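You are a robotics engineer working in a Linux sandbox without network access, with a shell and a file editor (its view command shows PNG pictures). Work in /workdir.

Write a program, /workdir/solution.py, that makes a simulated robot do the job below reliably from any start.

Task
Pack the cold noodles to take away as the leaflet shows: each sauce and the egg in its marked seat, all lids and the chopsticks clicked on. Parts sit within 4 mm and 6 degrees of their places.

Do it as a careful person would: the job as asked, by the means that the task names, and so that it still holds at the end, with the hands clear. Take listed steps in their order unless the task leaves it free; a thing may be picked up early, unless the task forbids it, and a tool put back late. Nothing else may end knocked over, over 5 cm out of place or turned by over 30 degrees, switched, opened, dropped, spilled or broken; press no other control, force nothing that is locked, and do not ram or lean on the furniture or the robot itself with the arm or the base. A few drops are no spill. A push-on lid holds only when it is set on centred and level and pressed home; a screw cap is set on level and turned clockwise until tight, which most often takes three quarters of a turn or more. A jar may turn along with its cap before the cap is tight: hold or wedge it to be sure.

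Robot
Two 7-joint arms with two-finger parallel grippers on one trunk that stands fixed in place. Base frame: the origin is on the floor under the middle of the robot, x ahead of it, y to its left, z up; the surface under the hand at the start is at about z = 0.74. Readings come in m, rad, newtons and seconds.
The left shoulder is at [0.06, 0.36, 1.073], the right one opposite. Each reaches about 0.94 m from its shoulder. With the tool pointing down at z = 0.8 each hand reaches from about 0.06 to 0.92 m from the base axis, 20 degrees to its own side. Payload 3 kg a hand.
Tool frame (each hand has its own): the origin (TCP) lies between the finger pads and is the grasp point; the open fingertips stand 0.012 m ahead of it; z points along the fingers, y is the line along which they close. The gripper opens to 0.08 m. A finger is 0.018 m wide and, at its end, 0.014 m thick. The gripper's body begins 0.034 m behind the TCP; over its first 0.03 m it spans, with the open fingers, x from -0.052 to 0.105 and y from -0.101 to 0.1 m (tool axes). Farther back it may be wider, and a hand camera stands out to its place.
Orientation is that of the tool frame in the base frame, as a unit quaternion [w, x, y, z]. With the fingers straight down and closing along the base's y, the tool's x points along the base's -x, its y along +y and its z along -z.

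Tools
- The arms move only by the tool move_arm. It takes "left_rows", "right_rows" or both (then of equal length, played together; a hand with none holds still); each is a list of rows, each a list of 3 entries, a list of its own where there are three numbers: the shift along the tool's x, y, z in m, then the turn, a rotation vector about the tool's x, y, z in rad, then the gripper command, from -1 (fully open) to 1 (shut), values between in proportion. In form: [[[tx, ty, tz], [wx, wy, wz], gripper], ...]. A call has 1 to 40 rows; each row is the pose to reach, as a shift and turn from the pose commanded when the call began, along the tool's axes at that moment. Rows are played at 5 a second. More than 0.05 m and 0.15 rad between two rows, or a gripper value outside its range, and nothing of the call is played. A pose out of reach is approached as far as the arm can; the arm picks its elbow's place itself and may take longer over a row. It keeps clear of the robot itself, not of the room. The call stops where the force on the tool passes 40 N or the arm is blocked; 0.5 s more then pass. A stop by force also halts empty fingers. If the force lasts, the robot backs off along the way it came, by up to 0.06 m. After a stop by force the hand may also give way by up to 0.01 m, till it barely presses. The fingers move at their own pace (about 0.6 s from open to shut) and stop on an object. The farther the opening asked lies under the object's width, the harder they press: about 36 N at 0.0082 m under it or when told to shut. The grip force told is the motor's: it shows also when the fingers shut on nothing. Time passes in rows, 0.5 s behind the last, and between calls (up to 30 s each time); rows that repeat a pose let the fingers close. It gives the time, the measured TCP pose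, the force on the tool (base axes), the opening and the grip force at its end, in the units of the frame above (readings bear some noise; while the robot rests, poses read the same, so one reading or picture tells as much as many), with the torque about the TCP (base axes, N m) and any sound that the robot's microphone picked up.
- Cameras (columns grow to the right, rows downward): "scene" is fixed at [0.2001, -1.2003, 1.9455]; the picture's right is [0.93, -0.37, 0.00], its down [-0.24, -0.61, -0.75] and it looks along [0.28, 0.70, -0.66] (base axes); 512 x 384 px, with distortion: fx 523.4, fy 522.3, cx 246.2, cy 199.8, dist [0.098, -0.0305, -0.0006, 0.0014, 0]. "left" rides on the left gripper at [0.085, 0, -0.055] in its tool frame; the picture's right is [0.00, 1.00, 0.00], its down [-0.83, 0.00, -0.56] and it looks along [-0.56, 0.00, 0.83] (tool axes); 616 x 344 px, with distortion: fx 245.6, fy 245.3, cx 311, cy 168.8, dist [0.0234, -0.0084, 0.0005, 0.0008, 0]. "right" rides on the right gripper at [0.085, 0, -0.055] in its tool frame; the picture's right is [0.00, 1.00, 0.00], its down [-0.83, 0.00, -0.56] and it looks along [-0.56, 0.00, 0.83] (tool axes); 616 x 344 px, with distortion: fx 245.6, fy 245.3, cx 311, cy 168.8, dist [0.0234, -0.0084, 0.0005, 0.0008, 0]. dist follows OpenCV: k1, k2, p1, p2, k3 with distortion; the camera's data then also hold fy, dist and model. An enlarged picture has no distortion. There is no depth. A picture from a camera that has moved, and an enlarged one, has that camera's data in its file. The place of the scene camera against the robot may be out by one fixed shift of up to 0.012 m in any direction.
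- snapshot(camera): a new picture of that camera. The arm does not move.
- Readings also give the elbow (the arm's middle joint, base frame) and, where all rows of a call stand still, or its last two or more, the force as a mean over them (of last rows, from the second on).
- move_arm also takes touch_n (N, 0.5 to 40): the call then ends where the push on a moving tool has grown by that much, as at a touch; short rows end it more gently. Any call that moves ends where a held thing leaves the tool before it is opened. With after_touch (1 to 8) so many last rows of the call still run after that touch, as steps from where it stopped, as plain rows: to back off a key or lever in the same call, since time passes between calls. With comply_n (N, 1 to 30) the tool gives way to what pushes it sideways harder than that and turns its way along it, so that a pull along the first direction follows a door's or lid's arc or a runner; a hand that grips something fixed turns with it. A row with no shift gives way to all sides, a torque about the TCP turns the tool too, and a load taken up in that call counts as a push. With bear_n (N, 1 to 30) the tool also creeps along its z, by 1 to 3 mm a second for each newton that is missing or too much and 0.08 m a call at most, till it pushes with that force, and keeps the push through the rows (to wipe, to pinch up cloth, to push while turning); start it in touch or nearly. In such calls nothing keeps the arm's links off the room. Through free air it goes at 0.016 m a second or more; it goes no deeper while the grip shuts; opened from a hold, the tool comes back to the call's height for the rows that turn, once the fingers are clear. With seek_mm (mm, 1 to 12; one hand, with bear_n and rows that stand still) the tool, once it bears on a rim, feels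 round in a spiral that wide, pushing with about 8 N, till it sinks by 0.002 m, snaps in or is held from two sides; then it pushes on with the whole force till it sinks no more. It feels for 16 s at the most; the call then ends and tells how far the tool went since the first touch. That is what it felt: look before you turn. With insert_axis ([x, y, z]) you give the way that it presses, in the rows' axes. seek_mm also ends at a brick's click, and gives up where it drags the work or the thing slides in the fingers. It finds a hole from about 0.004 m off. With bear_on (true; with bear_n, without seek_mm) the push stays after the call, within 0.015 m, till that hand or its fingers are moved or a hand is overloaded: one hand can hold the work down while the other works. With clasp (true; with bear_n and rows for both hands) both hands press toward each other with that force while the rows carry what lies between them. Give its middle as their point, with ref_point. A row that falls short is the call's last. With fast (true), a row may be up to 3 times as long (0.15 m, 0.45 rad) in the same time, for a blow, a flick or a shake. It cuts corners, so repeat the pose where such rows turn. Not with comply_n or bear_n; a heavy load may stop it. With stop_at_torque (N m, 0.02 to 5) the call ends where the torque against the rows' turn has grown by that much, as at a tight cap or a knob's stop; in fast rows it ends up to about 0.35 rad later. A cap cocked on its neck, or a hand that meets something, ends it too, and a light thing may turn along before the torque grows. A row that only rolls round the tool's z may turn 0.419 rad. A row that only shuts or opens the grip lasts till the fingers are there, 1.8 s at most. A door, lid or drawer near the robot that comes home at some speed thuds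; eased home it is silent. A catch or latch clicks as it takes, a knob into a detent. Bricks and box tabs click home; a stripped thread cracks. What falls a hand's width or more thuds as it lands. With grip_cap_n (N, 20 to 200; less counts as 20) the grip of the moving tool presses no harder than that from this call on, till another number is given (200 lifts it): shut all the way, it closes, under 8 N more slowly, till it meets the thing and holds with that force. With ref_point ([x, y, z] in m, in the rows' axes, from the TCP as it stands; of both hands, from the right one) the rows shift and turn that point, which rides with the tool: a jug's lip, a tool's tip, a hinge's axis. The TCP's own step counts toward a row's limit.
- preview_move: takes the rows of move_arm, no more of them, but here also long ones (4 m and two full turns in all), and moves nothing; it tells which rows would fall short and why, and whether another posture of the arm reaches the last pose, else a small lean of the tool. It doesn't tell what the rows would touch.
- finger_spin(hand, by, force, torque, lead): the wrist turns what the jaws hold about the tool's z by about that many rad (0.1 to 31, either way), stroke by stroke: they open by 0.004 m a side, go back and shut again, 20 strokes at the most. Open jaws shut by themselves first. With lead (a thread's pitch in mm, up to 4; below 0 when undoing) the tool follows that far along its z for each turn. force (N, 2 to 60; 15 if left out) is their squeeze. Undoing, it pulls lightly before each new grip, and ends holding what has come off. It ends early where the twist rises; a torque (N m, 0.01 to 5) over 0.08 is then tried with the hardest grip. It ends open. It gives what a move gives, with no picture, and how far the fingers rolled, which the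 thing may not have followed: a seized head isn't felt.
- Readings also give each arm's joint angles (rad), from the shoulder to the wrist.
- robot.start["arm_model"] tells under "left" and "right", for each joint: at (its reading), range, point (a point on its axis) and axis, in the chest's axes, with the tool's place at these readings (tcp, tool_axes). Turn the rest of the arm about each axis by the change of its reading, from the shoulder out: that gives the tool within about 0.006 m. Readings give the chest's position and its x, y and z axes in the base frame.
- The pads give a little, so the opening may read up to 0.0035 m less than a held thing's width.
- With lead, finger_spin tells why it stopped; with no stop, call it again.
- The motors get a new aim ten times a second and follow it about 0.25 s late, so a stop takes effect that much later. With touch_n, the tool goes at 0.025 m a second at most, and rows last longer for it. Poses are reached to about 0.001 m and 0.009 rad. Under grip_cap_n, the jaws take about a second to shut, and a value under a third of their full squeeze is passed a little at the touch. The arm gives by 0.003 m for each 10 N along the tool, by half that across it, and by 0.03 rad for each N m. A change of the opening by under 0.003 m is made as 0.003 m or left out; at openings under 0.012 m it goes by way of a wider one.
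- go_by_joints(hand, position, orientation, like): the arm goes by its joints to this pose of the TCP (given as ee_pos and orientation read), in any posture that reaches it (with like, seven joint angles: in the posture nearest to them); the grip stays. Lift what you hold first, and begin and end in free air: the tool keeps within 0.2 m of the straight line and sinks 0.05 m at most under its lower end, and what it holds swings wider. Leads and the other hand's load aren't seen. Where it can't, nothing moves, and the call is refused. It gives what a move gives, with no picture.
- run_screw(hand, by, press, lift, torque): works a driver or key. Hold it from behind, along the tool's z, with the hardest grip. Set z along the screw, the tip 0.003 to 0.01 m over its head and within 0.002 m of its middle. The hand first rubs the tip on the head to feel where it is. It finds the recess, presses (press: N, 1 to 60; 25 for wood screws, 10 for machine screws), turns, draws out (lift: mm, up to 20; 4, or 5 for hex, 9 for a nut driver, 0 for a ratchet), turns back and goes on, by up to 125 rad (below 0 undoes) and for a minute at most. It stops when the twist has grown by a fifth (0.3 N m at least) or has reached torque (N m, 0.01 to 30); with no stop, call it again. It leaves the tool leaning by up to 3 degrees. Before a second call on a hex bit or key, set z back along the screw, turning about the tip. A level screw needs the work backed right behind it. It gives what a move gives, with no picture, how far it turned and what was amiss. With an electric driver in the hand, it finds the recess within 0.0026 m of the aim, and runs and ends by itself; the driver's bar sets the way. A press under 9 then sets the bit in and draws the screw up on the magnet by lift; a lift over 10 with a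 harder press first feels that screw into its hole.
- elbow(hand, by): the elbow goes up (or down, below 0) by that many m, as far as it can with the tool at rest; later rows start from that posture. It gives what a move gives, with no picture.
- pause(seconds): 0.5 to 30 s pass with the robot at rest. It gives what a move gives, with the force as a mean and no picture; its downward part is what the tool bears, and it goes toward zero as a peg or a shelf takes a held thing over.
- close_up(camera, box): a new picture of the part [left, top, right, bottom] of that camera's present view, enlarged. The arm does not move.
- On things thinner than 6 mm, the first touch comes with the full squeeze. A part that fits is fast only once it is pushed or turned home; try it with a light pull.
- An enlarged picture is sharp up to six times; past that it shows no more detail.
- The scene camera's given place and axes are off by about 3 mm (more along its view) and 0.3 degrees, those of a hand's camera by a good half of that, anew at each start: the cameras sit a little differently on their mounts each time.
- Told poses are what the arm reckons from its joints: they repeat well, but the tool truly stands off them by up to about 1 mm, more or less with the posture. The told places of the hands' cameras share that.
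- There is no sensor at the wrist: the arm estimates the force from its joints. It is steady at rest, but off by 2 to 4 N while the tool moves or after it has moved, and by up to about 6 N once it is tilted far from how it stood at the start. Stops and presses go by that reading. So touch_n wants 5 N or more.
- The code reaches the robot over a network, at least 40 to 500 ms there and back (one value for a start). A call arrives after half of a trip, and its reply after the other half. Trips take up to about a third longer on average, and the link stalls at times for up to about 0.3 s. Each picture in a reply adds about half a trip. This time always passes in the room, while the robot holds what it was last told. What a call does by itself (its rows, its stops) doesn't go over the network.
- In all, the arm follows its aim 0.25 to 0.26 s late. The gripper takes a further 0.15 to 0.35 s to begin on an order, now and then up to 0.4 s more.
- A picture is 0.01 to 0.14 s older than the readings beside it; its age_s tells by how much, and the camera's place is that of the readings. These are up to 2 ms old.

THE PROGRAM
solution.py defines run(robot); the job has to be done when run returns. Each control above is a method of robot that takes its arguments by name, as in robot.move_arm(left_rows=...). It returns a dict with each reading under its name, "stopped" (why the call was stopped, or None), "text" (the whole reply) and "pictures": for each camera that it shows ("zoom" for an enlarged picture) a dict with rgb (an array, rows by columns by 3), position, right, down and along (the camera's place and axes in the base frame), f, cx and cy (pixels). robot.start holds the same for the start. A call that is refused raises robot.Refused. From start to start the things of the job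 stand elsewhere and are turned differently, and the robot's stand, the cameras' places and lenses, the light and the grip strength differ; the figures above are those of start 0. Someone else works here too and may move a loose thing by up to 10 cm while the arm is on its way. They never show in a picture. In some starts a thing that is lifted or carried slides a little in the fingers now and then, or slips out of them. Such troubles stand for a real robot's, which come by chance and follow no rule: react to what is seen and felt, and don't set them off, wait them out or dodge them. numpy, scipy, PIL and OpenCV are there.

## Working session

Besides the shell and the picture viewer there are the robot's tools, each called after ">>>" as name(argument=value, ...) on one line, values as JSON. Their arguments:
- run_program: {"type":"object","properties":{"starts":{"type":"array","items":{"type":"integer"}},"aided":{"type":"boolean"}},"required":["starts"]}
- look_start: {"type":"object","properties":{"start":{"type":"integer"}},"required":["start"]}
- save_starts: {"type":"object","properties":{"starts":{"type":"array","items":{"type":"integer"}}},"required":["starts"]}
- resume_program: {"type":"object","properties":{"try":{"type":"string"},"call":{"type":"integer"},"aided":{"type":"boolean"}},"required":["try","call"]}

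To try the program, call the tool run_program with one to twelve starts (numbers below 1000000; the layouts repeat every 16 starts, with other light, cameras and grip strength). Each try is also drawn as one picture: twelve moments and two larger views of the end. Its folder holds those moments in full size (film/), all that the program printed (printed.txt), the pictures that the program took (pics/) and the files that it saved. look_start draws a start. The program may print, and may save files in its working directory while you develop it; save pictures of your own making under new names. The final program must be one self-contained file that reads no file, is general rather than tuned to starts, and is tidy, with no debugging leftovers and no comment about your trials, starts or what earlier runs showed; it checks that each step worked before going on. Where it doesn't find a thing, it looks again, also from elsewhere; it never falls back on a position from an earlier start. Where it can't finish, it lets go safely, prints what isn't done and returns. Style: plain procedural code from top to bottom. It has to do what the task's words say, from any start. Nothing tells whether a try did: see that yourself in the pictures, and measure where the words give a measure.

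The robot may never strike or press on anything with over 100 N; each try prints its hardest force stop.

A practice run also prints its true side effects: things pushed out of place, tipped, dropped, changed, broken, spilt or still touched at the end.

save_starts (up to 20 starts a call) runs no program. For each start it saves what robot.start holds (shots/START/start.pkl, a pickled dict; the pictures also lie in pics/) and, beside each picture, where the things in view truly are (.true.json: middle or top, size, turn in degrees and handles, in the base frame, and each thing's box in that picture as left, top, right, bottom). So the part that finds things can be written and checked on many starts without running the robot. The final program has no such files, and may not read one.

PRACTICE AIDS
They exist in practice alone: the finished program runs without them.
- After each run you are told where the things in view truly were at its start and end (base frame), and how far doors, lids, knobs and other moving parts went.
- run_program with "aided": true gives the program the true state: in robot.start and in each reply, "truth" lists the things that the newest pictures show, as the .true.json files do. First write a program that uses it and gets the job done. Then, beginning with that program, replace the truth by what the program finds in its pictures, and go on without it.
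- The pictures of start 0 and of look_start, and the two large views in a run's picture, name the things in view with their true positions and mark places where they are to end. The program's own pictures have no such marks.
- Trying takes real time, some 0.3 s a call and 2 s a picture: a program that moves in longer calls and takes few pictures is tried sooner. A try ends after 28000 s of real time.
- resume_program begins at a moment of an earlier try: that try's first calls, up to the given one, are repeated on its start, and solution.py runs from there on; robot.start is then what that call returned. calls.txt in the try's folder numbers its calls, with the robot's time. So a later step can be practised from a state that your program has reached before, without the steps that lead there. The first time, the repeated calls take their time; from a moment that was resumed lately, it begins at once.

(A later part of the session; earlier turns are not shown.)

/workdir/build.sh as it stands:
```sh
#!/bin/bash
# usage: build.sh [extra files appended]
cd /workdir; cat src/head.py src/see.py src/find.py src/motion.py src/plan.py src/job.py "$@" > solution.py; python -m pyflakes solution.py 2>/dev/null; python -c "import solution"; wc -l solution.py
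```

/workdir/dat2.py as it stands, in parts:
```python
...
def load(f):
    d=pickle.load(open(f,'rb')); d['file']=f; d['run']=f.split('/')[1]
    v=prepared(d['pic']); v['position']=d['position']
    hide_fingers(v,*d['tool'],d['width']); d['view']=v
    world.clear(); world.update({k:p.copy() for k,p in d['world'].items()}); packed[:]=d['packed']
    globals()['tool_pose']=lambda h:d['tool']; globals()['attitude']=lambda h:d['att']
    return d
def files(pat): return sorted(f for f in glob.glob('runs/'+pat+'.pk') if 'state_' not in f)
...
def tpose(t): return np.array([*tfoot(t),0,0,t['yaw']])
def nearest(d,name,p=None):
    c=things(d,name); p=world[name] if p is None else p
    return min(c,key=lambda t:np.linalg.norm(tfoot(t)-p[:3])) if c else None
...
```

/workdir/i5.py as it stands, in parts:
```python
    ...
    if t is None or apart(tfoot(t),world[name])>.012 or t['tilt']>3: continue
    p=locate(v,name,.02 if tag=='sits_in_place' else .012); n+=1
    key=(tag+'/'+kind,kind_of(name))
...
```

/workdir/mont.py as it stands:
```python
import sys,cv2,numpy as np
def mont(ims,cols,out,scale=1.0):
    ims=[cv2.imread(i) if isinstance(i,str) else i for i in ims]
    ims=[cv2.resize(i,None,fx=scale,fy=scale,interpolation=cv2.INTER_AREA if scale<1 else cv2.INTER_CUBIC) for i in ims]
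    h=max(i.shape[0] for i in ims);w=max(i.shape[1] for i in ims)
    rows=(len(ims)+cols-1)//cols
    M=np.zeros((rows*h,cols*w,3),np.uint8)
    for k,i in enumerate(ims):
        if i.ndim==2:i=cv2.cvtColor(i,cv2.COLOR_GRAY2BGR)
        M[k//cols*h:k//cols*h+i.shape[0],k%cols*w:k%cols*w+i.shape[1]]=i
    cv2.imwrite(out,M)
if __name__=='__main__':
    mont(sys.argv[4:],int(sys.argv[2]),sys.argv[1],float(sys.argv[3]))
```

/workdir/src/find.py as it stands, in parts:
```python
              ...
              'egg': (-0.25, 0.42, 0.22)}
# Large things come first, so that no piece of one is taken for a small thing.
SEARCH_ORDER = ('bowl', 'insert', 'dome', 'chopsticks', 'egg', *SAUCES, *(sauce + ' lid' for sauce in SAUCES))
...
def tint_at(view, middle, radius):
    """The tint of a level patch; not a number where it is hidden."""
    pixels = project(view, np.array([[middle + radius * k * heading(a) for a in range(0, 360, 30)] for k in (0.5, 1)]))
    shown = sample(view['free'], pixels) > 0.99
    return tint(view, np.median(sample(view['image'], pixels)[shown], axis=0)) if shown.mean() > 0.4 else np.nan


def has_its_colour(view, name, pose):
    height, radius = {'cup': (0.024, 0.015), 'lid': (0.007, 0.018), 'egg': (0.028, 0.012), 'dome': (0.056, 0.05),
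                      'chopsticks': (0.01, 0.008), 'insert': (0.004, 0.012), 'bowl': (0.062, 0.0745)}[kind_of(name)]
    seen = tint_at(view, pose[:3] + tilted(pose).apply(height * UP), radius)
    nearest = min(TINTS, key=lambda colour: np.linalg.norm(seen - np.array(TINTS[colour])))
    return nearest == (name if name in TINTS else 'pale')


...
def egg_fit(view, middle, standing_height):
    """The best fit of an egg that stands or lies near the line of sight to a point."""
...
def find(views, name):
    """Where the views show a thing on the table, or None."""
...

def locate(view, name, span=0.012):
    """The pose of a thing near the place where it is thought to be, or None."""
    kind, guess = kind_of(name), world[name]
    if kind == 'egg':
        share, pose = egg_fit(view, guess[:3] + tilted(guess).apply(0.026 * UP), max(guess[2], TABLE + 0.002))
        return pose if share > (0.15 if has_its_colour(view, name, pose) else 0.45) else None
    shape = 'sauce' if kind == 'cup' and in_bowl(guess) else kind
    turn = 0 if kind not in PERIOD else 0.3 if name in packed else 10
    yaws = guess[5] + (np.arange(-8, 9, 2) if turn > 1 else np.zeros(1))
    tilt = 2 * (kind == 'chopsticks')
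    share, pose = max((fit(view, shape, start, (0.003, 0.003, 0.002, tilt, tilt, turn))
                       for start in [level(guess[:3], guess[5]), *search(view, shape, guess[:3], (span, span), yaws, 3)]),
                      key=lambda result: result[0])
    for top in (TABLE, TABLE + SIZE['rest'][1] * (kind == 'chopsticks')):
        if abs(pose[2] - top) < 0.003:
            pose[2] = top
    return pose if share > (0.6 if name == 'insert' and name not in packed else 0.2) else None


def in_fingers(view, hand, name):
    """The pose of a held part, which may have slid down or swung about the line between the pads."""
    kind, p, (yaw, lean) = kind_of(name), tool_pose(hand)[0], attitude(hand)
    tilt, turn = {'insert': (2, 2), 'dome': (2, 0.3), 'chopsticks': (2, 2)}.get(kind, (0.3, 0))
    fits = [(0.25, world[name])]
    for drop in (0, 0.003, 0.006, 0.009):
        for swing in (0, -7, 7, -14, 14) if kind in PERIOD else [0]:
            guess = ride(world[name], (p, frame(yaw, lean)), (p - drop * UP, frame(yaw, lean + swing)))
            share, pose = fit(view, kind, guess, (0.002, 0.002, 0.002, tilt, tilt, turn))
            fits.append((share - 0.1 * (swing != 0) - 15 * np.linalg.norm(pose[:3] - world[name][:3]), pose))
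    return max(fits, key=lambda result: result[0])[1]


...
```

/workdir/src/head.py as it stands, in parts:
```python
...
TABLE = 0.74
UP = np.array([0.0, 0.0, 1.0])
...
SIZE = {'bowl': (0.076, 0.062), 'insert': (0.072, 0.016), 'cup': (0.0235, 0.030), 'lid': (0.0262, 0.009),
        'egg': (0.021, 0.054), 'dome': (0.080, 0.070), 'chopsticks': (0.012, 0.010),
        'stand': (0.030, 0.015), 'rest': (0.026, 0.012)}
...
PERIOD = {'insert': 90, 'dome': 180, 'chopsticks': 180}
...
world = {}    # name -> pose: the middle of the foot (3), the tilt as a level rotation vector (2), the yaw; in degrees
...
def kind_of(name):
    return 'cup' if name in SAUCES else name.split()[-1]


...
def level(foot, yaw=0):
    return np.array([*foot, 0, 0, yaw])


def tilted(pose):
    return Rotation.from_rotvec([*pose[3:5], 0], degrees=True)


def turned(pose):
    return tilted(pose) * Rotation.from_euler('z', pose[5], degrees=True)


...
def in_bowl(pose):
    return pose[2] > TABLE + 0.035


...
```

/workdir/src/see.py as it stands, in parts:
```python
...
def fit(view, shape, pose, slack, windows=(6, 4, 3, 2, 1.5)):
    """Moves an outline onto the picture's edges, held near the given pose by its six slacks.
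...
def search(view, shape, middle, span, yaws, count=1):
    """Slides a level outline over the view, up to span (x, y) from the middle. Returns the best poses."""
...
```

```bash
cd /workdir && python - <<'E'
def sub(f,a,b,n=1):
    s=open(f).read(); assert s.count(a)>=1,(f,a); assert n==0 or s.count(a)==n,(f,a,s.count(a)); open(f,'w').write(s.replace(a,b))
f='src/find.py'
old=open(f).read(); a=old.index("def locate("); b=old.index("def in_fingers(")
new='''def locate(view, name, span=0.012):
    """The pose of a thing near the place where it is thought to be, or None."""
    kind, guess = kind_of(name), world[name]
    if kind == 'egg':
        share, pose = egg_fit(view, guess[:3] + tilted(guess).apply(0.026 * UP), max(guess[2], TABLE + 0.002))
        return pose if share > (0.15 if has_its_colour(view, name, pose) else 0.45) else None
    shape = 'sauce' if kind == 'cup' and in_bowl(guess) else kind
    turn = 0 if kind not in PERIOD else 0.3 if name in packed else 10
    yaws = guess[5] + (np.arange(-8, 9, 2) if turn > 1 else np.zeros(1))
    tilt, span, rises = (2, 0.05, (-0.003, 0.006) if in_bowl(guess) else [0]) if kind == 'chopsticks' else (0, span, [0])
    starts = [start for rise in rises for start in search(view, shape, guess[:3] + rise * UP, (span, span), yaws, 3)]
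    share, pose = max((fit(view, shape, start, (0.003, 0.003, 0.002, tilt, tilt, turn))
                       for start in [level(guess[:3], guess[5]), *starts]), key=lambda result: result[0])
    for top in (TABLE, TABLE + SIZE['rest'][1] * (kind == 'chopsticks')):
        if abs(pose[2] - top) < 0.003:
            pose[2] = top
    return pose if share > LEAST_SHARE[kind] else None


'''
open(f,'w').write(old[:a]+new+old[b:])
sub(f,"# Large things come first,","""# How much of a thing's outline has to lie on edges for it to count as seen from near by.
LEAST_SHARE = {'bowl': 0.3, 'insert': 0.42, 'cup': 0.35, 'lid': 0.35, 'dome': 0.22, 'chopsticks': 0.35}
# Large things come first,""")
E
sed -i 's/    p=locate(v,name,.02 if/    if name=="chopsticks" and in_bowl(world[name]): world[name][:3]=[*tfoot(t)[:2],.858]\n    p=locate(v,name,.02 if/' i5.py; python i5.py | grep -E "big|none|chop|bowl|^0"; ./build.sh dev.py
```

```text
big runs/026_start20/039_pick_up.pk ('pick_up/chopsticks', 'chopsticks') [  2.8 -30.8   0.    0.3]
none runs/026_start24/008_set_down.pk ('set_down/insert', 'bowl')
none runs/026_start24/035_set_down.pk ('set_down/insert', 'bowl')
big runs/026_start24/077_pick_up.pk ('pick_up/chopsticks', 'chopsticks') [ -4.8 -30.2   0.    0.1]
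big runs/026_start24/078_set_down.pk ('set_down/chopsticks', 'dome') [ 1.5 -0.9 -0.6  2.7]
big runs/026_start25/037_pick_up.pk ('pick_up/chopsticks', 'chopsticks') [-0.1  2.6  0.  -0.1]
big runs/026_start25/038_set_down.pk ('set_down/chopsticks', 'dome') [-1.7 -0.9 -1.9  3.8]
big runs/026_start26/038_pick_up.pk ('pick_up/chopsticks', 'chopsticks') [ 4.9 31.   0.  -0.1]
big runs/026_start27/036_pick_up.pk ('pick_up/chopsticks', 'chopsticks') [  2.8 -30.2   0.   -0.4]
big runs/026_start29/030_pick_up.pk ('pick_up/egg', 'egg') [ 1.5 -2.2  0.9  0. ]
('held', 'chopsticks') 16 mean [-0.3 -0.1 -2.   0. ] sd [0.3 2.4 2.6 0.3] max [0.8 7.9 8.9 0.6]
('pick_up/chopsticks', 'chopsticks') 24 mean [ 0.  -2.4 -0.  -0.1] sd [ 1.7 12.3  0.3  0.5] max [ 4.9 31.   1.   1. ]
('set_down/chopsticks', 'dome') 16 mean [ 0.4  0.  -1.2  1.2] sd [0.8 0.8 0.6 0.9] max [1.7 1.6 2.5 3.8]
('set_down/dome', 'bowl') 10 mean [0.4 0.4 0.  0. ] sd [0.6 0.6 0.  0. ] max [1.6 1.4 0.  0. ]
('set_down/insert', 'bowl') 25 mean [-0.3  0.3  0.   0. ] sd [0.5 0.6 0.  0. ] max [1.6 2.  0.  0. ]
('sits_in_place/chopsticks', 'chopsticks') 6 mean [-0.  -0.1 -0.7 -0. ] sd [0.6 0.4 0.2 0.3] max [1.1 0.5 0.9 0.7]
0.06958741476369458
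1007 solution.py
```

```bash
cd /workdir && cat > i7.py <<'E'
exec(open('dat2.py').read())
for f in files('026_start*/*'):
    d=pickle.load(open(f,'rb'))
    if d['name']!='chopsticks' or d['tag']=='survey': continue
    d=load(f); v=d['view']; t=nearest(d,'chopsticks')
    if t is None: continue
    T=tpose(t)
    ends=[np.round(tint_at(v,T[:3]+turned(T).apply([x,0,.01]),.005),2) for x in (-.08,.08,0)]
    s=''
    if d['tag']=='set_down':
        p=in_fingers(v,d['hand'],'chopsticks'); s='was %s now %s tilt %s/%d'%(((world['chopsticks'][:3]-T[:3])*1000).round(1),((p[:3]-T[:3])*1000).round(1),p[3:5].round(1),t['tilt'])
    print(f[9:26],*ends,s)
E
python i7.py
```

```text
start20/038_pick_ [ 0.58  0.25 -0.19] [ 0.73  0.22 -0.11] [-0.13  0.31  0.26] 
start20/039_pick_ [ 0.58  0.29 -0.18] nan [-0.15  0.33  0.28] 
start20/040_set_d nan nan [0.01 0.02 0.14] was [-0.3  0.4  3. ] now [-0.2  0.6 -5.4] tilt [-0.1  0.4]/4
start20/041_sits_ [ 0.59  0.29 -0.19] [ 0.56  0.36 -0.22] [-0.12  0.31  0.15] 
start20/042_pick_ [ 0.75 -0.04 -0.34] [ 0.85 -0.04 -0.2 ] [0.07 0.02 0.15] 
start20/043_pick_ [ 0.71 -0.03 -0.32] nan [0.06 0.02 0.15] 
start20/044_set_d nan nan [0.01 0.02 0.15] was [-0.4  1.9 -2.5] now [ 0.1  1.9 -3.1] tilt [ 4.1 -0.3]/7
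start20/045_sits_ [ 0.59  0.28 -0.19] [ 0.47  0.39 -0.18] [-0.12  0.3   0.15] 
start20/046_pick_ [ 0.75 -0.05 -0.34] [ 0.94 -0.07 -0.25] [0.03 0.02 0.16] 
start20/047_pick_ [ 0.75 -0.03 -0.34] nan [0.05 0.01 0.14] 
start20/048_set_d nan nan [-0.02  0.02  0.16] was [-0.1  0.9  1.1] now [-0.3  0.9  0.3] tilt [-1.5  0.1]/26
start20/049_sits_ [ 0.74  0.2  -0.26] [ 0.62  0.27 -0.21] [-0.16  0.31  0.21] 
start20/050_pick_ [ 0.78 -0.06 -0.34] nan [0.02 0.   0.15] 
start20/051_pick_ [ 0.74 -0.04 -0.33] nan [0.04 0.01 0.14] 
start20/052_set_d nan nan [0.06 0.02 0.13] was [0.1 0.4 2.1] now [ 0.3  0.4 -0.3] tilt [ 0.7 -0. ]/24
start20/053_sits_ [ 0.65  0.23 -0.2 ] [ 0.62  0.28 -0.21] [-0.15  0.32  0.21] 
start20/054_pick_ [ 0.75 -0.05 -0.32] [ 0.9  -0.06 -0.23] [0.01 0.01 0.16] 
start20/055_pick_ [ 0.76 -0.05 -0.34] nan [0.03 0.02 0.16] 
start20/056_set_d nan nan [-0.01  0.02  0.16] was [-0.8  1.  -0.3] now [-0.5  0.8  0.1] tilt [-0.  -0.1]/19
start20/057_sits_ [ 0.65  0.22 -0.2 ] [ 0.63  0.27 -0.2 ] [-0.15  0.33  0.21] 
start20/058_pick_ [ 0.95 -0.11 -0.4 ] nan [-0.02  0.02  0.19] 
start20/059_pick_ [ 0.78 -0.05 -0.35] nan [0.   0.03 0.18] 
start20/060_set_d nan nan [-0.03  0.02  0.16] was [0.3 0.5 1. ] now [-0.1  0.6  0.7] tilt [ 2.9 -0.2]/27
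start20/061_sits_ [ 0.65  0.25 -0.2 ] [ 0.61  0.29 -0.21] [-0.16  0.32  0.19] 
start20/062_pick_ [ 0.72 -0.03 -0.32] [ 0.87 -0.07 -0.21] [0.02 0.   0.16] 
start20/063_pick_ [ 0.71 -0.04 -0.33] [ 0.88 -0.07 -0.22] [0.04 0.02 0.13] 
start20/064_set_d nan nan [0.02 0.02 0.12] was [-0.5 -4.7  1.7] now [-0.4 -4.4 -0.2] tilt [-4.4  0.4]/23
start20/065_sits_ [ 0.67  0.3  -0.22] [ 0.62  0.3  -0.22] [-0.09  0.32  0.15] 
start20/066_pick_ [ 0.86 -0.04 -0.37] nan [0.07 0.02 0.15] 
start22/037_pick_ [ 1.01 -0.06 -0.37] nan [-0.11  0.17  0.34] 
start22/038_pick_ [ 1.11 -0.14 -0.44] nan [-0.12  0.18  0.34] 
start22/039_set_d [ 0.95 -0.09 -0.68] nan [-0.15  0.11  0.29] was [-1.1 -1.6 -0.6] now [-0.7 -0.2 -3.1] tilt [1.2 0.3]/0
start22/040_sits_ [ 0.58  0.33 -0.18] [ 0.68  0.35 -0.2 ] [-0.18  0.37  0.21] 
start22/041_pick_ nan [ 0.71  0.   -0.29] [0.02 0.02 0.17] 
start22/042_pick_ nan [ 0.61  0.02 -0.25] [-0.    0.02  0.16] 
start22/043_set_d nan nan [-0.04 -0.01  0.11] was [ 0.2 -4.2 -1.7] now [-0.3 -7.9 -8.9] tilt [-6.  -0.6]/23
start22/044_sits_ [ 0.49  0.27 -0.12] [ 0.57  0.22 -0.15] [-0.14  0.26  0.2 ] 
start22/045_pick_ nan [ 0.71  0.02 -0.27] [-0.08  0.05  0.23] 
start22/046_pick_ nan [ 0.71  0.01 -0.26] [-0.05  0.03  0.19] 
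start22/054_pick_ nan nan nan 
start22/056_pick_ nan nan nan 
start24/076_pick_ [ 0.97 -0.   -0.33] nan [-0.14  0.29  0.33] 
start24/077_pick_ [ 1.    0.02 -0.34] nan [-0.19  0.31  0.35] 
start24/078_set_d [ 0.83 -0.06 -0.59] nan [-0.12  0.12  0.29] was [ 1.  -1.3 -0.4] now [ 0.1  0.7 -6. ] tilt [1.  0.1]/0
start24/079_sits_ [ 0.74  0.3  -0.22] [ 0.71  0.27 -0.22] [-0.1   0.39  0.15] 
start24/080_pick_ [ 0.64  0.11 -0.29] [ 0.88 -0.02 -0.24] [-0.09  0.18  0.22] 
start24/081_pick_ [ 0.56  0.13 -0.26] [ 0.89 -0.04 -0.25] [-0.1   0.16  0.22] 
start25/036_pick_ nan [0.05 0.44 0.21] [-0.07  0.39  0.26] 
start25/037_pick_ nan [0.04 0.44 0.22] [-0.12  0.37  0.26] 
start25/038_set_d nan [ 0.43  0.03 -0.14] [ 0.08 -0.   -0.03] was [ 0.   1.4 -0.9] now [-0.6  1.1 -1.1] tilt [0.5 0.1]/0
start25/039_sits_ [ 0.87  0.01 -0.28] [ 0.5   0.24 -0.11] [-0.07  0.25  0.18] 
start26/037_pick_ nan [ 0.91  0.11 -0.34] [-0.1   0.27  0.29] 
start26/038_pick_ nan [ 0.93  0.14 -0.39] [-0.08  0.28  0.27] 
start26/039_set_d nan [ 0.91 -0.07 -0.6 ] [0.   0.04 0.19] was [-0.1  1.3  0.2] now [-0.6  0.7  0.1] tilt [-0.4 -0.5]/0
start26/040_sits_ [ 0.33 -0.01 -0.12] [ 0.58  0.23 -0.2 ] [-0.06  0.25  0.12] 
start27/035_pick_ [ 0.98  0.06 -0.36] nan [-0.16  0.28  0.36] 
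start27/036_pick_ [ 1.1   0.04 -0.44] nan [-0.16  0.31  0.34] 
start27/037_set_d [ 0.99  0.04 -0.74] nan [-0.09  0.11  0.27] was [-0.3 -0.9  0.1] now [-0.6  0.6 -2.7] tilt [ 0.8 -0.1]/0
start27/038_sits_ [ 0.66  0.34 -0.24] [ 0.6   0.36 -0.21] [-0.14  0.4   0.15] 
start27/039_pick_ [ 0.62  0.15 -0.28] [ 0.82  0.09 -0.21] [-0.08  0.2   0.18] 
start27/040_pick_ [ 0.59  0.18 -0.28] [ 0.8   0.12 -0.2 ] [-0.1   0.22  0.17] 
start28/037_pick_ nan [ 0.95  0.07 -0.38] [-0.09  0.23  0.31] 
start28/038_pick_ nan [ 0.95  0.09 -0.4 ] [-0.04  0.25  0.31] 
start28/039_set_d nan [ 0.94 -0.04 -0.54] [-0.06  0.13  0.23] was [-0.5  1.3  0.2] now [-0.8  1.  -0.3] tilt [ 0.4 -0.1]/1
start28/040_sits_ [ 0.84  0.18 -0.31] [ 0.37  0.34 -0.09] [-0.11  0.3   0.16] 
start28/041_pick_ [ 0.57  0.2  -0.3 ] [ 0.83  0.12 -0.21] [-0.1   0.23  0.18] 
start28/042_pick_ [ 0.55  0.18 -0.32] [ 0.87  0.09 -0.22] [-0.12  0.22  0.18] 
start28/044_pick_ nan nan nan 
start28/046_pick_ nan nan nan 
start28/048_pick_ nan nan nan 
start28/050_pick_ nan nan nan 
start28/052_pick_ nan nan nan 
start28/054_pick_ nan nan nan 
start30/037_pick_ [ 0.97 -0.02 -0.36] nan [-0.13  0.19  0.33] 
start30/038_pick_ [ 0.98  0.01 -0.38] nan [-0.16  0.21  0.35] 
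start30/039_set_d [ 0.89 -0.05 -0.62] nan [-0.06  0.09  0.25] was [-0.1 -0.1 -0.2] now [-0.3  0.3 -0.4] tilt [-0.3  0.3]/1
start30/040_sits_ [ 0.89  0.2  -0.32] [ 0.55  0.34 -0.14] [-0.03  0.34  0.1 ] 
start31/045_pick_ nan [ 0.86  0.11 -0.27] [-0.07  0.2   0.31] 
start31/046_pick_ nan [ 0.92  0.12 -0.35] [-0.09  0.23  0.32] 
start31/047_set_d nan [ 0.85 -0.02 -0.59] [-0.06  0.01  0.25] was [-0.7  1.5 -1.1] now [-0.3  0.7 -1.4] tilt [-0.1 -0. ]/0
start31/048_sits_ [ 0.65  0.25 -0.25] [ 0.75  0.22 -0.25] [-0.05  0.27  0.07] 
```

```bash
cd /workdir && python - <<'E'
def sub(f,a,b,n=1):
    s=open(f).read(); assert s.count(a)>=1,(f,a); assert n==0 or s.count(a)==n,(f,a,s.count(a)); open(f,'w').write(s.replace(a,b))
f='src/find.py'
sub(f,"""    tilt, span, rises = (2, 0.05, (-0.003, 0.006) if in_bowl(guess) else [0]) if kind == 'chopsticks' else (0, span, [0])
""","""    tilt = 2 * (kind == 'chopsticks')
    rises = (-0.003, 0.006) if kind == 'chopsticks' and in_bowl(guess) else [0]    # under or on the clips' catches
""")
sub(f,"""    tilt, turn = {'insert': (2, 2), 'dome': (2, 0.3), 'chopsticks': (2, 2)}.get(kind, (0.3, 0))
    fits = [(0.25, world[name])]
    for drop in (0, 0.003, 0.006, 0.009):""","""    slack = {'insert': (0.002, 2, 2, 2), 'dome': (0.002, 2, 2, 0.3), 'chopsticks': (0.0003, 2, 2, 2)}.get(kind, (0.002, 0.3, 0.3, 0))
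    fits = [(0.25, world[name])]
    for drop in [0] if kind == 'chopsticks' else (0, 0.003, 0.006, 0.009):""")
sub(f,"(0.002, 0.002, 0.002, tilt, tilt, turn))\n            fits","(0.002, 0.002, *slack))\n            fits")
E
python i7.py | grep was | cut -c1-17,40-; ./build.sh dev.py
```

```text
start20/040_set_d14] was [-0.3  0.4  3. ] now [0.4 1.  3. ] tilt [0.1 0.3]/4
start20/044_set_d15] was [-0.4  1.9 -2.5] now [ 0.1  2.  -2.6] tilt [ 4.2 -0.3]/7
start20/048_set_d 0.16] was [-0.1  0.9  1.1] now [-0.2  1.3  1.1] tilt [-1.7  0.1]/26
start20/052_set_d13] was [0.1 0.4 2.1] now [0.5 0.7 2.1] tilt [ 1.3 -0. ]/24
start20/056_set_d 0.16] was [-0.8  1.  -0.3] now [-0.5  1.  -0.3] tilt [ 0.2 -0.1]/19
start20/060_set_d 0.16] was [0.3 0.5 1. ] now [-0.2  0.4  1. ] tilt [ 2.8 -0.2]/27
start20/064_set_d12] was [-0.5 -4.7  1.7] now [-0.4 -5.   1.6] tilt [-3.9  0.3]/23
start22/039_set_dan [-0.15  0.11  0.29] was [-1.1 -1.6 -0.6] now [-0.7 -1.1 -0.7] tilt [0.2 0.1]/0
start22/043_set_d 0.11] was [ 0.2 -4.2 -1.7] now [-0.3 -7.9 -9.2] tilt [-6.1 -0.6]/23
start24/078_set_dan [-0.12  0.12  0.29] was [ 1.  -1.3 -0.4] now [ 1.1 -0.7 -0.4] tilt [ 0.5 -0.1]/0
start25/038_set_d4] [ 0.08 -0.   -0.03] was [ 0.   1.4 -0.9] now [-0.3  1.2 -0.9] tilt [0.6 0.2]/0
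start26/039_set_d ] [0.   0.04 0.19] was [-0.1  1.3  0.2] now [-0.6  0.7  0.2] tilt [-0.3 -0.5]/0
start27/037_set_dan [-0.09  0.11  0.27] was [-0.3 -0.9  0.1] now [-0.2 -0.4  0.1] tilt [-0.3 -0.1]/0
start28/039_set_d4] [-0.06  0.13  0.23] was [-0.5  1.3  0.2] now [-0.8  1.1  0.2] tilt [ 0.6 -0.1]/1
start30/039_set_dan [-0.06  0.09  0.25] was [-0.1 -0.1 -0.2] now [-0.4  0.3 -0.2] tilt [-0.3  0.2]/1
start31/047_set_d9] [-0.06  0.01  0.25] was [-0.7  1.5 -1.1] now [-0.4  0.8 -1.1] tilt [-0.1 -0. ]/0
1008 solution.py
```

>>> run_program(starts=[32,33,34,35,36,37,38,39,40,41,42,45], aided=true)

```text
start 32: the program ran to its end; ended at 419 s after 244 calls; force stops 0; side effects: none; picture: runs/031_start32/film.png
truly, at the start (base frame, m): takeaway bowl middle [0.752, 0.051, 0.771], turned -103.0 degrees; sauce insert middle [0.695, 0.259, 0.748], turned -88.0 degrees; chilli oil cup middle [0.787, -0.208, 0.755], turned -102.0 degrees; vinegar cup middle [0.694, -0.293, 0.755], turned -62.0 degrees; sesame paste cup middle [0.729, -0.102, 0.755], turned -100.0 degrees; tea egg middle [0.804, -0.086, 0.771], turned -90.0 degrees; cup lid middle [0.595, -0.081, 0.744], turned -89.0 degrees; cup lid middle [0.59, -0.163, 0.744], turned -81.0 degrees; cup lid middle [0.611, -0.277, 0.744], turned -118.0 degrees; dome lid middle [0.872, 0.302, 0.775], turned -85.0 degrees; chopstick pack middle [0.593, 0.057, 0.757], turned -105.0 degrees; chopstick rest middle [0.592, 0.052, 0.746], turned -105.0 degrees
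truly, at the end (base frame, m): takeaway bowl middle [0.753, 0.052, 0.771], turned -103.0 degrees; sauce insert middle [0.753, 0.052, 0.8], turned -90.0 degrees; chilli oil cup middle [0.782, 0.081, 0.811], turned -38.0 degrees; vinegar cup middle [0.782, 0.021, 0.811], turned 74.0 degrees; sesame paste cup middle [0.723, 0.082, 0.811], turned -109.0 degrees; tea egg middle [0.722, 0.024, 0.823], turned -102.0 degrees; cup lid middle [0.783, 0.021, 0.826], turned 90.0 degrees; cup lid middle [0.782, 0.081, 0.824], turned -93.0 degrees; cup lid middle [0.723, 0.082, 0.826], turned -62.0 degrees; dome lid middle [0.752, 0.051, 0.832], turned -91.0 degrees; chopstick pack middle [0.752, 0.051, 0.861], turned -89.0 degrees
packed 10 t=418 cpu=12 | ins0.0 chi1.0 vin1.5 ses0.4 lid0.0 lid1.0 lid0.0 egg2.1 dom1.4 cho0.0 dz2 y2 | pick_up(chopsticks)@211; survey(chopsticks)@211

start 33: the program ran to its end; ended at 514 s after 264 calls; force stops 0; side effects: none; picture: runs/031_start33/film.png
truly, at the start (base frame, m): takeaway bowl middle [0.76, 0.061, 0.771], turned -107.0 degrees; sauce insert middle [0.643, 0.253, 0.748], turned -93.0 degrees; chilli oil cup middle [0.774, -0.184, 0.755], turned -73.0 degrees; vinegar cup middle [0.769, -0.27, 0.755], turned -105.0 degrees; sesame paste cup middle [0.727, -0.083, 0.755], turned -84.0 degrees; tea egg middle [0.813, -0.099, 0.771], turned -75.0 degrees; cup lid middle [0.58, -0.092, 0.744], turned -100.0 degrees; cup lid middle [0.604, -0.172, 0.744], turned -88.0 degrees; cup lid middle [0.688, -0.263, 0.744], turned -66.0 degrees; dome lid middle [0.835, 0.276, 0.775], turned -79.0 degrees; chopstick pack middle [0.585, 0.065, 0.757], turned -81.0 degrees; chopstick rest middle [0.585, 0.06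, 0.746], turned -81.0 degrees; egg stand middle [0.813, -0.099, 0.747], turned -75.0 degrees
truly, at the end (base frame, m): takeaway bowl middle [0.761, 0.061, 0.771], turned -107.0 degrees; sauce insert middle [0.762, 0.061, 0.8], turned -91.0 degrees; chilli oil cup middle [0.792, 0.09, 0.811], turned 39.0 degrees; vinegar cup middle [0.792, 0.03, 0.811], turned 14.0 degrees; sesame paste cup middle [0.733, 0.09, 0.811], turned -103.0 degrees; tea egg middle [0.731, 0.031, 0.823], turned 4.0 degrees; cup lid middle [0.792, 0.09, 0.824], turned -124.0 degrees; cup lid middle [0.792, 0.031, 0.826], turned 139.0 degrees; cup lid middle [0.733, 0.09, 0.824], turned -26.0 degrees; dome lid middle [0.761, 0.061, 0.832], turned -90.0 degrees; chopstick pack middle [0.761, 0.06, 0.861], turned -90.0 degrees
packed 10 t=512 cpu=12 | ins1.0 chi0.3 vin1.1 ses1.2 lid0.0 lid1.0 lid0.0 egg1.1 dom0.0 cho1.0 dz2 | press_home(chopsticks)@235

start 34: the program ran to its end; ended at 426 s after 251 calls; force stops 0; side effects: none; picture: runs/031_start34/film.png
truly, at the start (base frame, m): takeaway bowl middle [0.789, 0.053, 0.771], turned -101.0 degrees; sauce insert middle [0.636, 0.282, 0.748], turned -100.0 degrees; chilli oil cup middle [0.691, -0.18, 0.755], turned -66.0 degrees; vinegar cup middle [0.714, -0.281, 0.755], turned -103.0 degrees; sesame paste cup middle [0.745, -0.089, 0.755], turned -82.0 degrees; tea egg middle [0.813, -0.168, 0.771], turned -75.0 degrees; cup lid middle [0.63, -0.098, 0.744], turned -83.0 degrees; cup lid middle [0.577, -0.174, 0.744], turned -80.0 degrees; cup lid middle [0.633, -0.307, 0.744], turned -129.0 degrees; dome lid middle [0.834, 0.289, 0.775], turned -97.0 degrees; chopstick pack middle [0.571, 0.063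, 0.757], turned -92.0 degrees; chopstick rest middle [0.571, 0.058, 0.746], turned -92.0 degrees; egg stand middle [0.813, -0.168, 0.747], turned -75.0 degrees
truly, at the end (base frame, m): takeaway bowl middle [0.791, 0.054, 0.771], turned -101.0 degrees; sauce insert middle [0.792, 0.054, 0.8], turned -90.0 degrees; chilli oil cup middle [0.821, 0.084, 0.811], turned -14.0 degrees; vinegar cup middle [0.821, 0.023, 0.811], turned 13.0 degrees; sesame paste cup middle [0.763, 0.083, 0.811], turned -10.0 degrees; tea egg middle [0.762, 0.023, 0.823], turned 12.0 degrees; cup lid middle [0.822, 0.084, 0.826], turned -87.0 degrees; cup lid middle [0.821, 0.024, 0.824], turned 164.0 degrees; cup lid middle [0.763, 0.083, 0.824], turned -41.0 degrees; dome lid middle [0.791, 0.054, 0.832], turned -90.0 degrees; chopstick pack middle [0.791, 0.053, 0.861], turned -90.0 degrees
packed 10 t=426 cpu=15 | ins1.0 chi0.8 vin1.5 ses1.0 lid1.0 lid1.0 lid0.0 egg1.3 dom0.0 cho1.0 dz2 | pick_up(sesame lid)@140; survey(sesame lid)@140; pick_up(chopsticks)@220; survey(chopsticks)@220

start 35: the program ran to its end; ended at 327 s after 190 calls; force stops 0; side effects: none; picture: runs/031_start35/film.png
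truly, at the start (base frame, m): takeaway bowl middle [0.793, 0.04, 0.771], turned -92.0 degrees; sauce insert middle [0.64, 0.279, 0.748], turned -98.0 degrees; chilli oil cup middle [0.827, -0.165, 0.755], turned -112.0 degrees; vinegar cup middle [0.702, -0.254, 0.755], turned -129.0 degrees; sesame paste cup middle [0.753, -0.135, 0.755], turned -82.0 degrees; tea egg middle [0.909, -0.097, 0.771], turned -91.0 degrees; cup lid middle [0.606, -0.084, 0.744], turned -96.0 degrees; cup lid middle [0.635, -0.175, 0.744], turned -80.0 degrees; cup lid middle [0.591, -0.286, 0.744], turned -75.0 degrees; dome lid middle [0.868, 0.246, 0.775], turned -120.0 degrees; chopstick pack middle [0.624, 0.056, 0.757], turned -84.0 degrees; chopstick rest middle [0.625, 0.051, 0.746], turned -84.0 degrees
truly, at the end (base frame, m): takeaway bowl middle [0.793, 0.04, 0.771], turned -92.0 degrees; sauce insert middle [0.794, 0.041, 0.8], turned -91.0 degrees; chilli oil cup middle [0.824, 0.07, 0.811], turned -168.0 degrees; vinegar cup middle [0.823, 0.011, 0.811], turned 35.0 degrees; sesame paste cup middle [0.764, 0.072, 0.811], turned -18.0 degrees; tea egg middle [0.909, -0.097, 0.771], turned -91.0 degrees; cup lid middle [0.824, 0.07, 0.824], turned -112.0 degrees; cup lid middle [0.823, 0.011, 0.824], turned 175.0 degrees; cup lid middle [0.764, 0.073, 0.826], turned -15.0 degrees; dome lid middle [0.868, 0.246, 0.775], turned -120.0 degrees; chopstick pack middle [0.624, 0.056, 0.757], turned -84.0 degrees
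packed 7 t=327 cpu=35 | ins1.4 chi0.3 vin0.3 ses1.1 lid0.0 lid0.0 lid1.0 !!egg181.5 dz-52 !!dom219.2 dz-57 y-29 !!cho309.3 dz-102 y36 | nograsp egg; survey(egg)@168; nograsp egg; survey(egg)@172; nograsp egg; survey(egg)@174; nograsp egg; survey(egg)@176; nograsp egg; survey(egg)@178; nograsp egg; survey(egg)@180; nograsp egg; survey(egg)@182; nograsp egg; survey(egg)@184

start 36: the program ran to its end; ended at 469 s after 266 calls; force stops 0; side effects: none; picture: runs/031_start36/film.png
truly, at the start (base frame, m): takeaway bowl middle [0.79, 0.034, 0.771], turned -87.0 degrees; sauce insert middle [0.64, 0.261, 0.748], turned -97.0 degrees; chilli oil cup middle [0.686, -0.165, 0.755], turned -103.0 degrees; vinegar cup middle [0.789, -0.262, 0.755], turned -68.0 degrees; sesame paste cup middle [0.731, -0.092, 0.755], turned -81.0 degrees; tea egg middle [0.806, -0.167, 0.771], turned -93.0 degrees; cup lid middle [0.597, -0.082, 0.744], turned -89.0 degrees; cup lid middle [0.606, -0.185, 0.744], turned -86.0 degrees; cup lid middle [0.689, -0.292, 0.744], turned -109.0 degrees; dome lid middle [0.831, 0.317, 0.775], turned -95.0 degrees; chopstick pack middle [0.607, 0.056, 0.757], turned -86.0 degrees; egg stand middle [0.806, -0.167, 0.747], turned -93.0 degrees; chopstick rest middle [0.608, 0.051, 0.746], turned -86.0 degrees
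truly, at the end (base frame, m): takeaway bowl middle [0.792, 0.034, 0.771], turned -88.0 degrees; sauce insert middle [0.793, 0.033, 0.8], turned -90.0 degrees; chilli oil cup middle [0.823, 0.062, 0.811], turned -79.0 degrees; vinegar cup middle [0.822, 0.004, 0.811], turned 76.0 degrees; sesame paste cup middle [0.764, 0.062, 0.811], turned -101.0 degrees; tea egg middle [0.763, 0.003, 0.823], turned -5.0 degrees; cup lid middle [0.823, 0.062, 0.824], turned -100.0 degrees; cup lid middle [0.822, 0.004, 0.824], turned -35.0 degrees; cup lid middle [0.764, 0.062, 0.824], turned -62.0 degrees; dome lid middle [0.792, 0.034, 0.832], turned -89.0 degrees; chopstick pack middle [0.792, 0.035, 0.86], turned -89.0 degrees
packed 10 t=468 cpu=15 | ins1.4 chi0.8 vin1.0 ses1.0 lid0.0 lid0.0 lid0.0 egg0.4 dom0.0 cho1.0 | slip@118; set_down(vinegar lid)@118; survey(vinegar lid)@118; pick_up(chopsticks)@230; survey(chopsticks)@230

start 37: the program ran to its end; ended at 403 s after 240 calls; force stops 0; side effects: none; picture: runs/031_start37/film.png
truly, at the start (base frame, m): takeaway bowl middle [0.742, 0.063, 0.771], turned -112.0 degrees; sauce insert middle [0.644, 0.274, 0.748], turned -93.0 degrees; chilli oil cup middle [0.69, -0.185, 0.755], turned -88.0 degrees; vinegar cup middle [0.738, -0.295, 0.755], turned -102.0 degrees; sesame paste cup middle [0.712, -0.099, 0.755], turned -94.0 degrees; tea egg middle [0.794, -0.091, 0.771], turned -74.0 degrees; cup lid middle [0.575, -0.09, 0.744], turned -94.0 degrees; cup lid middle [0.598, -0.183, 0.744], turned -97.0 degrees; cup lid middle [0.611, -0.272, 0.744], turned -58.0 degrees; dome lid middle [0.831, 0.269, 0.775], turned -91.0 degrees; chopstick pack middle [0.601, 0.055, 0.757], turned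 -90.0 degrees; chopstick rest middle [0.601, 0.05, 0.746], turned -90.0 degrees; egg stand middle [0.794, -0.091, 0.747], turned -74.0 degrees
truly, at the end (base frame, m): takeaway bowl middle [0.742, 0.064, 0.771], turned -112.0 degrees; sauce insert middle [0.743, 0.064, 0.8], turned -90.0 degrees; chilli oil cup middle [0.774, 0.093, 0.811], turned -32.0 degrees; vinegar cup middle [0.772, 0.034, 0.811], turned 33.0 degrees; sesame paste cup middle [0.713, 0.094, 0.811], turned -115.0 degrees; tea egg middle [0.713, 0.034, 0.823], turned 10.0 degrees; cup lid middle [0.774, 0.093, 0.824], turned -115.0 degrees; cup lid middle [0.772, 0.034, 0.824], turned -85.0 degrees; cup lid middle [0.713, 0.094, 0.824], turned -2.0 degrees; dome lid middle [0.742, 0.064, 0.832], turned -91.0 degrees; chopstick pack middle [0.742, 0.064, 0.861], turned -90.0 degrees
packed 10 t=402 cpu=11 | ins1.0 chi1.5 vin0.8 ses0.4 lid0.0 lid0.0 lid0.0 egg0.4 dom0.0 cho0.0 dz2 |

start 38: the program ran to its end; ended at 386 s after 240 calls; force stops 0; side effects: none; picture: runs/031_start38/film.png
truly, at the start (base frame, m): takeaway bowl middle [0.732, 0.04, 0.771], turned -91.0 degrees; sauce insert middle [0.644, 0.275, 0.748], turned -81.0 degrees; chilli oil cup middle [0.719, -0.167, 0.755], turned -114.0 degrees; vinegar cup middle [0.816, -0.282, 0.755], turned -80.0 degrees; sesame paste cup middle [0.73, -0.084, 0.755], turned -100.0 degrees; tea egg middle [0.863, -0.125, 0.771], turned -86.0 degrees; cup lid middle [0.578, -0.083, 0.744], turned -100.0 degrees; cup lid middle [0.587, -0.177, 0.744], turned -78.0 degrees; cup lid middle [0.647, -0.307, 0.744], turned -83.0 degrees; dome lid middle [0.829, 0.271, 0.775], turned -85.0 degrees; chopstick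 pack middle [0.603, 0.065, 0.757], turned -90.0 degrees; chopstick rest middle [0.603, 0.06, 0.746], turned -90.0 degrees
truly, at the end (base frame, m): takeaway bowl middle [0.732, 0.04, 0.771], turned -91.0 degrees; sauce insert middle [0.733, 0.04, 0.8], turned -91.0 degrees; chilli oil cup middle [0.763, 0.07, 0.811], turned -75.0 degrees; vinegar cup middle [0.761, 0.01, 0.811], turned -101.0 degrees; sesame paste cup middle [0.703, 0.071, 0.811], turned 141.0 degrees; tea egg middle [0.703, 0.01, 0.823], turned -58.0 degrees; cup lid middle [0.763, 0.07, 0.824], turned -99.0 degrees; cup lid middle [0.761, 0.01, 0.826], turned -89.0 degrees; cup lid middle [0.703, 0.071, 0.824], turned -26.0 degrees; dome lid middle [0.732, 0.04, 0.832], turned -91.0 degrees; chopstick pack middle [0.732, 0.04, 0.86], turned -91.0 degrees
packed 10 t=386 cpu=14 | ins1.0 chi0.9 vin1.2 ses1.1 lid0.0 lid0.0 lid0.0 egg0.9 dom0.0 cho0.0 | pick_up(vinegar)@46; survey(vinegar)@46

start 39: the program ran to its end; ended at 535 s after 266 calls; force stops 0; side effects: none; picture: runs/031_start39/film.png
truly, at the start (base frame, m): takeaway bowl middle [0.786, 0.043, 0.771], turned -90.0 degrees; sauce insert middle [0.637, 0.284, 0.748], turned -93.0 degrees; chilli oil cup middle [0.774, -0.163, 0.755], turned -59.0 degrees; vinegar cup middle [0.819, -0.299, 0.755], turned -60.0 degrees; sesame paste cup middle [0.719, -0.086, 0.755], turned -95.0 degrees; tea egg middle [0.863, -0.132, 0.771], turned -70.0 degrees; cup lid middle [0.584, -0.088, 0.744], turned -86.0 degrees; cup lid middle [0.575, -0.17, 0.744], turned -93.0 degrees; cup lid middle [0.683, -0.251, 0.744], turned -76.0 degrees; dome lid middle [0.826, 0.248, 0.775], turned -93.0 degrees; chopstick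 pack middle [0.597, 0.056, 0.757], turned -81.0 degrees; chopstick rest middle [0.598, 0.051, 0.746], turned -81.0 degrees
truly, at the end (base frame, m): takeaway bowl middle [0.788, 0.043, 0.771], turned -90.0 degrees; sauce insert middle [0.788, 0.044, 0.8], turned -90.0 degrees; chilli oil cup middle [0.818, 0.074, 0.811], turned -4.0 degrees; vinegar cup middle [0.817, 0.014, 0.811], turned 55.0 degrees; sesame paste cup middle [0.759, 0.073, 0.811], turned -129.0 degrees; tea egg middle [0.757, 0.014, 0.823], turned -45.0 degrees; cup lid middle [0.818, 0.074, 0.826], turned -95.0 degrees; cup lid middle [0.817, 0.014, 0.824], turned 150.0 degrees; cup lid middle [0.759, 0.073, 0.824], turned -33.0 degrees; dome lid middle [0.788, 0.043, 0.832], turned -91.0 degrees; chopstick pack middle [0.788, 0.043, 0.861], turned -90.0 degrees
packed 10 t=532 cpu=12 | ins1.0 chi0.4 vin0.8 ses1.0 lid0.0 lid0.0 lid0.0 egg1.3 dom0.0 cho0.0 dz2 | press_home(chopsticks)@237

start 40: the program ran to its end; ended at 438 s after 249 calls; force stops 0; side effects: none; picture: runs/031_start40/film.png
truly, at the start (base frame, m): takeaway bowl middle [0.761, 0.045, 0.771], turned -101.0 degrees; sauce insert middle [0.659, 0.268, 0.748], turned -67.0 degrees; chilli oil cup middle [0.726, -0.16, 0.755], turned -98.0 degrees; vinegar cup middle [0.782, -0.236, 0.755], turned -61.0 degrees; sesame paste cup middle [0.739, -0.091, 0.755], turned -89.0 degrees; tea egg middle [0.815, -0.126, 0.771], turned -88.0 degrees; cup lid middle [0.588, -0.089, 0.744], turned -95.0 degrees; cup lid middle [0.642, -0.18, 0.744], turned -73.0 degrees; cup lid middle [0.633, -0.279, 0.744], turned -86.0 degrees; dome lid middle [0.864, 0.294, 0.775], turned -77.0 degrees; chopstick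 pack middle [0.594, 0.059, 0.757], turned -99.0 degrees; chopstick rest middle [0.593, 0.055, 0.746], turned -99.0 degrees; egg stand middle [0.815, -0.126, 0.747], turned -88.0 degrees
truly, at the end (base frame, m): takeaway bowl middle [0.761, 0.045, 0.771], turned -101.0 degrees; sauce insert middle [0.761, 0.045, 0.8], turned -90.0 degrees; chilli oil cup middle [0.791, 0.075, 0.811], turned 39.0 degrees; vinegar cup middle [0.79, 0.015, 0.811], turned 91.0 degrees; sesame paste cup middle [0.732, 0.076, 0.811], turned 143.0 degrees; tea egg middle [0.73, 0.014, 0.823], turned -17.0 degrees; cup lid middle [0.791, 0.075, 0.824], turned -136.0 degrees; cup lid middle [0.79, 0.015, 0.824], turned 176.0 degrees; cup lid middle [0.732, 0.076, 0.824], turned -34.0 degrees; dome lid middle [0.761, 0.045, 0.831], turned -90.0 degrees; chopstick pack middle [0.761, 0.044, 0.859], turned -88.0 degrees
packed 10 t=438 cpu=14 | ins0.0 chi0.4 vin0.8 ses1.5 lid0.0 lid0.0 lid0.0 egg1.8 dom0.0 cho1.0 y2 | pick_up(chilli lid)@84; survey(chilli lid)@84

start 41: the program ran to its end; ended at 448 s after 256 calls; force stops 0; side effects: none; picture: runs/031_start41/film.png
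truly, at the start (base frame, m): takeaway bowl middle [0.775, 0.078, 0.771], turned -85.0 degrees; sauce insert middle [0.641, 0.285, 0.748], turned -77.0 degrees; chilli oil cup middle [0.775, -0.178, 0.755], turned -103.0 degrees; vinegar cup middle [0.76, -0.256, 0.755], turned -77.0 degrees; sesame paste cup middle [0.694, -0.076, 0.755], turned -102.0 degrees; tea egg middle [0.801, -0.087, 0.771], turned -104.0 degrees; cup lid middle [0.607, -0.088, 0.744], turned -70.0 degrees; cup lid middle [0.599, -0.165, 0.744], turned -84.0 degrees; cup lid middle [0.68, -0.321, 0.744], turned -77.0 degrees; dome lid middle [0.841, 0.3, 0.775], turned -87.0 degrees; chopstick pack middle [0.605, 0.066, 0.757], turned -99.0 degrees; chopstick rest middle [0.604, 0.061, 0.746], turned -99.0 degrees
truly, at the end (base frame, m): takeaway bowl middle [0.776, 0.077, 0.771], turned -85.0 degrees; sauce insert middle [0.776, 0.077, 0.8], turned -90.0 degrees; vinegar cup middle [0.807, 0.048, 0.811], turned 39.0 degrees; sesame paste cup middle [0.747, 0.106, 0.811], turned -106.0 degrees; tea egg middle [0.746, 0.047, 0.823], turned -16.0 degrees; cup lid middle [0.807, 0.048, 0.826], turned 148.0 degrees; cup lid middle [0.747, 0.106, 0.824], turned -14.0 degrees; dome lid middle [0.775, 0.077, 0.832], turned -90.0 degrees; chopstick pack middle [0.775, 0.078, 0.861], turned -89.0 degrees
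packed 10 t=447 cpu=14 | ins0.0 chi0.4 vin1.5 ses1.0 lid0.0 lid0.0 lid0.0 egg0.4 dom1.0 cho1.0 dz2 | slip@76; set_down(sesame)@76; survey(sesame)@76

start 42: the program ran to its end; ended at 446 s after 243 calls; force stops 0; side effects: none; picture: runs/031_start42/film.png
truly, at the start (base frame, m): takeaway bowl middle [0.778, 0.06, 0.771], turned -89.0 degrees; sauce insert middle [0.666, 0.293, 0.748], turned -105.0 degrees; chilli oil cup middle [0.701, -0.154, 0.755], turned -93.0 degrees; vinegar cup middle [0.722, -0.237, 0.755], turned -103.0 degrees; sesame paste cup middle [0.756, -0.059, 0.755], turned -90.0 degrees; tea egg middle [0.8, -0.143, 0.771], turned -63.0 degrees; cup lid middle [0.628, -0.097, 0.744], turned -86.0 degrees; cup lid middle [0.597, -0.184, 0.744], turned -95.0 degrees; cup lid middle [0.595, -0.291, 0.744], turned -115.0 degrees; dome lid middle [0.871, 0.297, 0.775], turned -75.0 degrees; chopstick pack middle [0.63, 0.06, 0.757], turned -102.0 degrees; chopstick rest middle [0.629, 0.055, 0.746], turned -102.0 degrees
truly, at the end (base frame, m): takeaway bowl middle [0.779, 0.06, 0.771], turned -89.0 degrees; sauce insert middle [0.778, 0.06, 0.8], turned -90.0 degrees; chilli oil cup middle [0.81, 0.089, 0.82], turned -92.0 degrees; vinegar cup middle [0.81, 0.03, 0.82], turned 70.0 degrees; sesame paste cup middle [0.75, 0.09, 0.811], turned -178.0 degrees; tea egg middle [0.749, 0.03, 0.823], turned 22.0 degrees; cup lid middle [0.818, 0.095, 0.829], turned -152.0 degrees; cup lid middle [0.817, 0.023, 0.829], turned 156.0 degrees; cup lid middle [0.75, 0.09, 0.824], turned -55.0 degrees; dome lid middle [0.779, 0.06, 0.831], turned -90.0 degrees; chopstick pack middle [0.779, 0.06, 0.859], turned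 -89.0 degrees
packed 10 t=444 cpu=11 | ins1.0 !!chi2.4 dz9 t47 !!vin2.3 dz9 t49 ses1.7 !!lid10.0 dz4 t47 !!lid9.9 dz4 t49 lid0.0 egg0.8 dom0.0 cho0.0 |

start 45: the program ran to its end; ended at 558 s after 342 calls; force stops 0; side effects: none; picture: runs/031_start45/film.png
truly, at the start (base frame, m): takeaway bowl middle [0.787, 0.034, 0.771], turned -89.0 degrees; sauce insert middle [0.639, 0.255, 0.748], turned -99.0 degrees; chilli oil cup middle [0.725, -0.177, 0.755], turned -98.0 degrees; vinegar cup middle [0.706, -0.269, 0.755], turned -72.0 degrees; sesame paste cup middle [0.717, -0.104, 0.755], turned -80.0 degrees; tea egg middle [0.811, -0.109, 0.771], turned -124.0 degrees; cup lid middle [0.617, -0.097, 0.744], turned -88.0 degrees; cup lid middle [0.623, -0.183, 0.744], turned -96.0 degrees; cup lid middle [0.621, -0.285, 0.744], turned -68.0 degrees; dome lid middle [0.827, 0.229, 0.775], turned -88.0 degrees; chopstick pack middle [0.617, 0.046, 0.757], turned -121.0 degrees; chopstick rest middle [0.614, 0.041, 0.746], turned -121.0 degrees; egg stand middle [0.811, -0.109, 0.747], turned -124.0 degrees
truly, at the end (base frame, m): takeaway bowl middle [0.79, 0.033, 0.771], turned -90.0 degrees; sauce insert middle [0.791, 0.033, 0.8], turned -91.0 degrees; chilli oil cup middle [0.821, 0.063, 0.811], turned -30.0 degrees; vinegar cup middle [0.821, 0.003, 0.811], turned 47.0 degrees; sesame paste cup middle [0.761, 0.063, 0.811], turned -104.0 degrees; tea egg middle [0.76, 0.004, 0.823], turned -33.0 degrees; cup lid middle [0.821, 0.003, 0.824], turned 123.0 degrees; cup lid middle [0.821, 0.063, 0.826], turned -93.0 degrees; cup lid middle [0.761, 0.062, 0.826], turned -12.0 degrees; dome lid middle [0.79, 0.033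, 0.831], turned -90.0 degrees; chopstick pack middle [0.791, 0.03, 0.859], turned -90.0 degrees
packed 9 t=557 cpu=16 | ins1.0 chi0.9 vin0.9 ses0.9 lid0.0 lid0.0 lid1.0 egg0.8 dom0.0 cho3.2 | press_home(chopsticks)@236; press_home(chopsticks)@265; press_home(chopsticks)@293; press_home(chopsticks)@322; pick_up(chopsticks)@329; survey(chopsticks)@329; nograsp chopsticks; survey(chopsticks)@332; nograsp chopsticks; survey(chopsticks)@334; nograsp chopsticks; survey(chopsticks)@336
```

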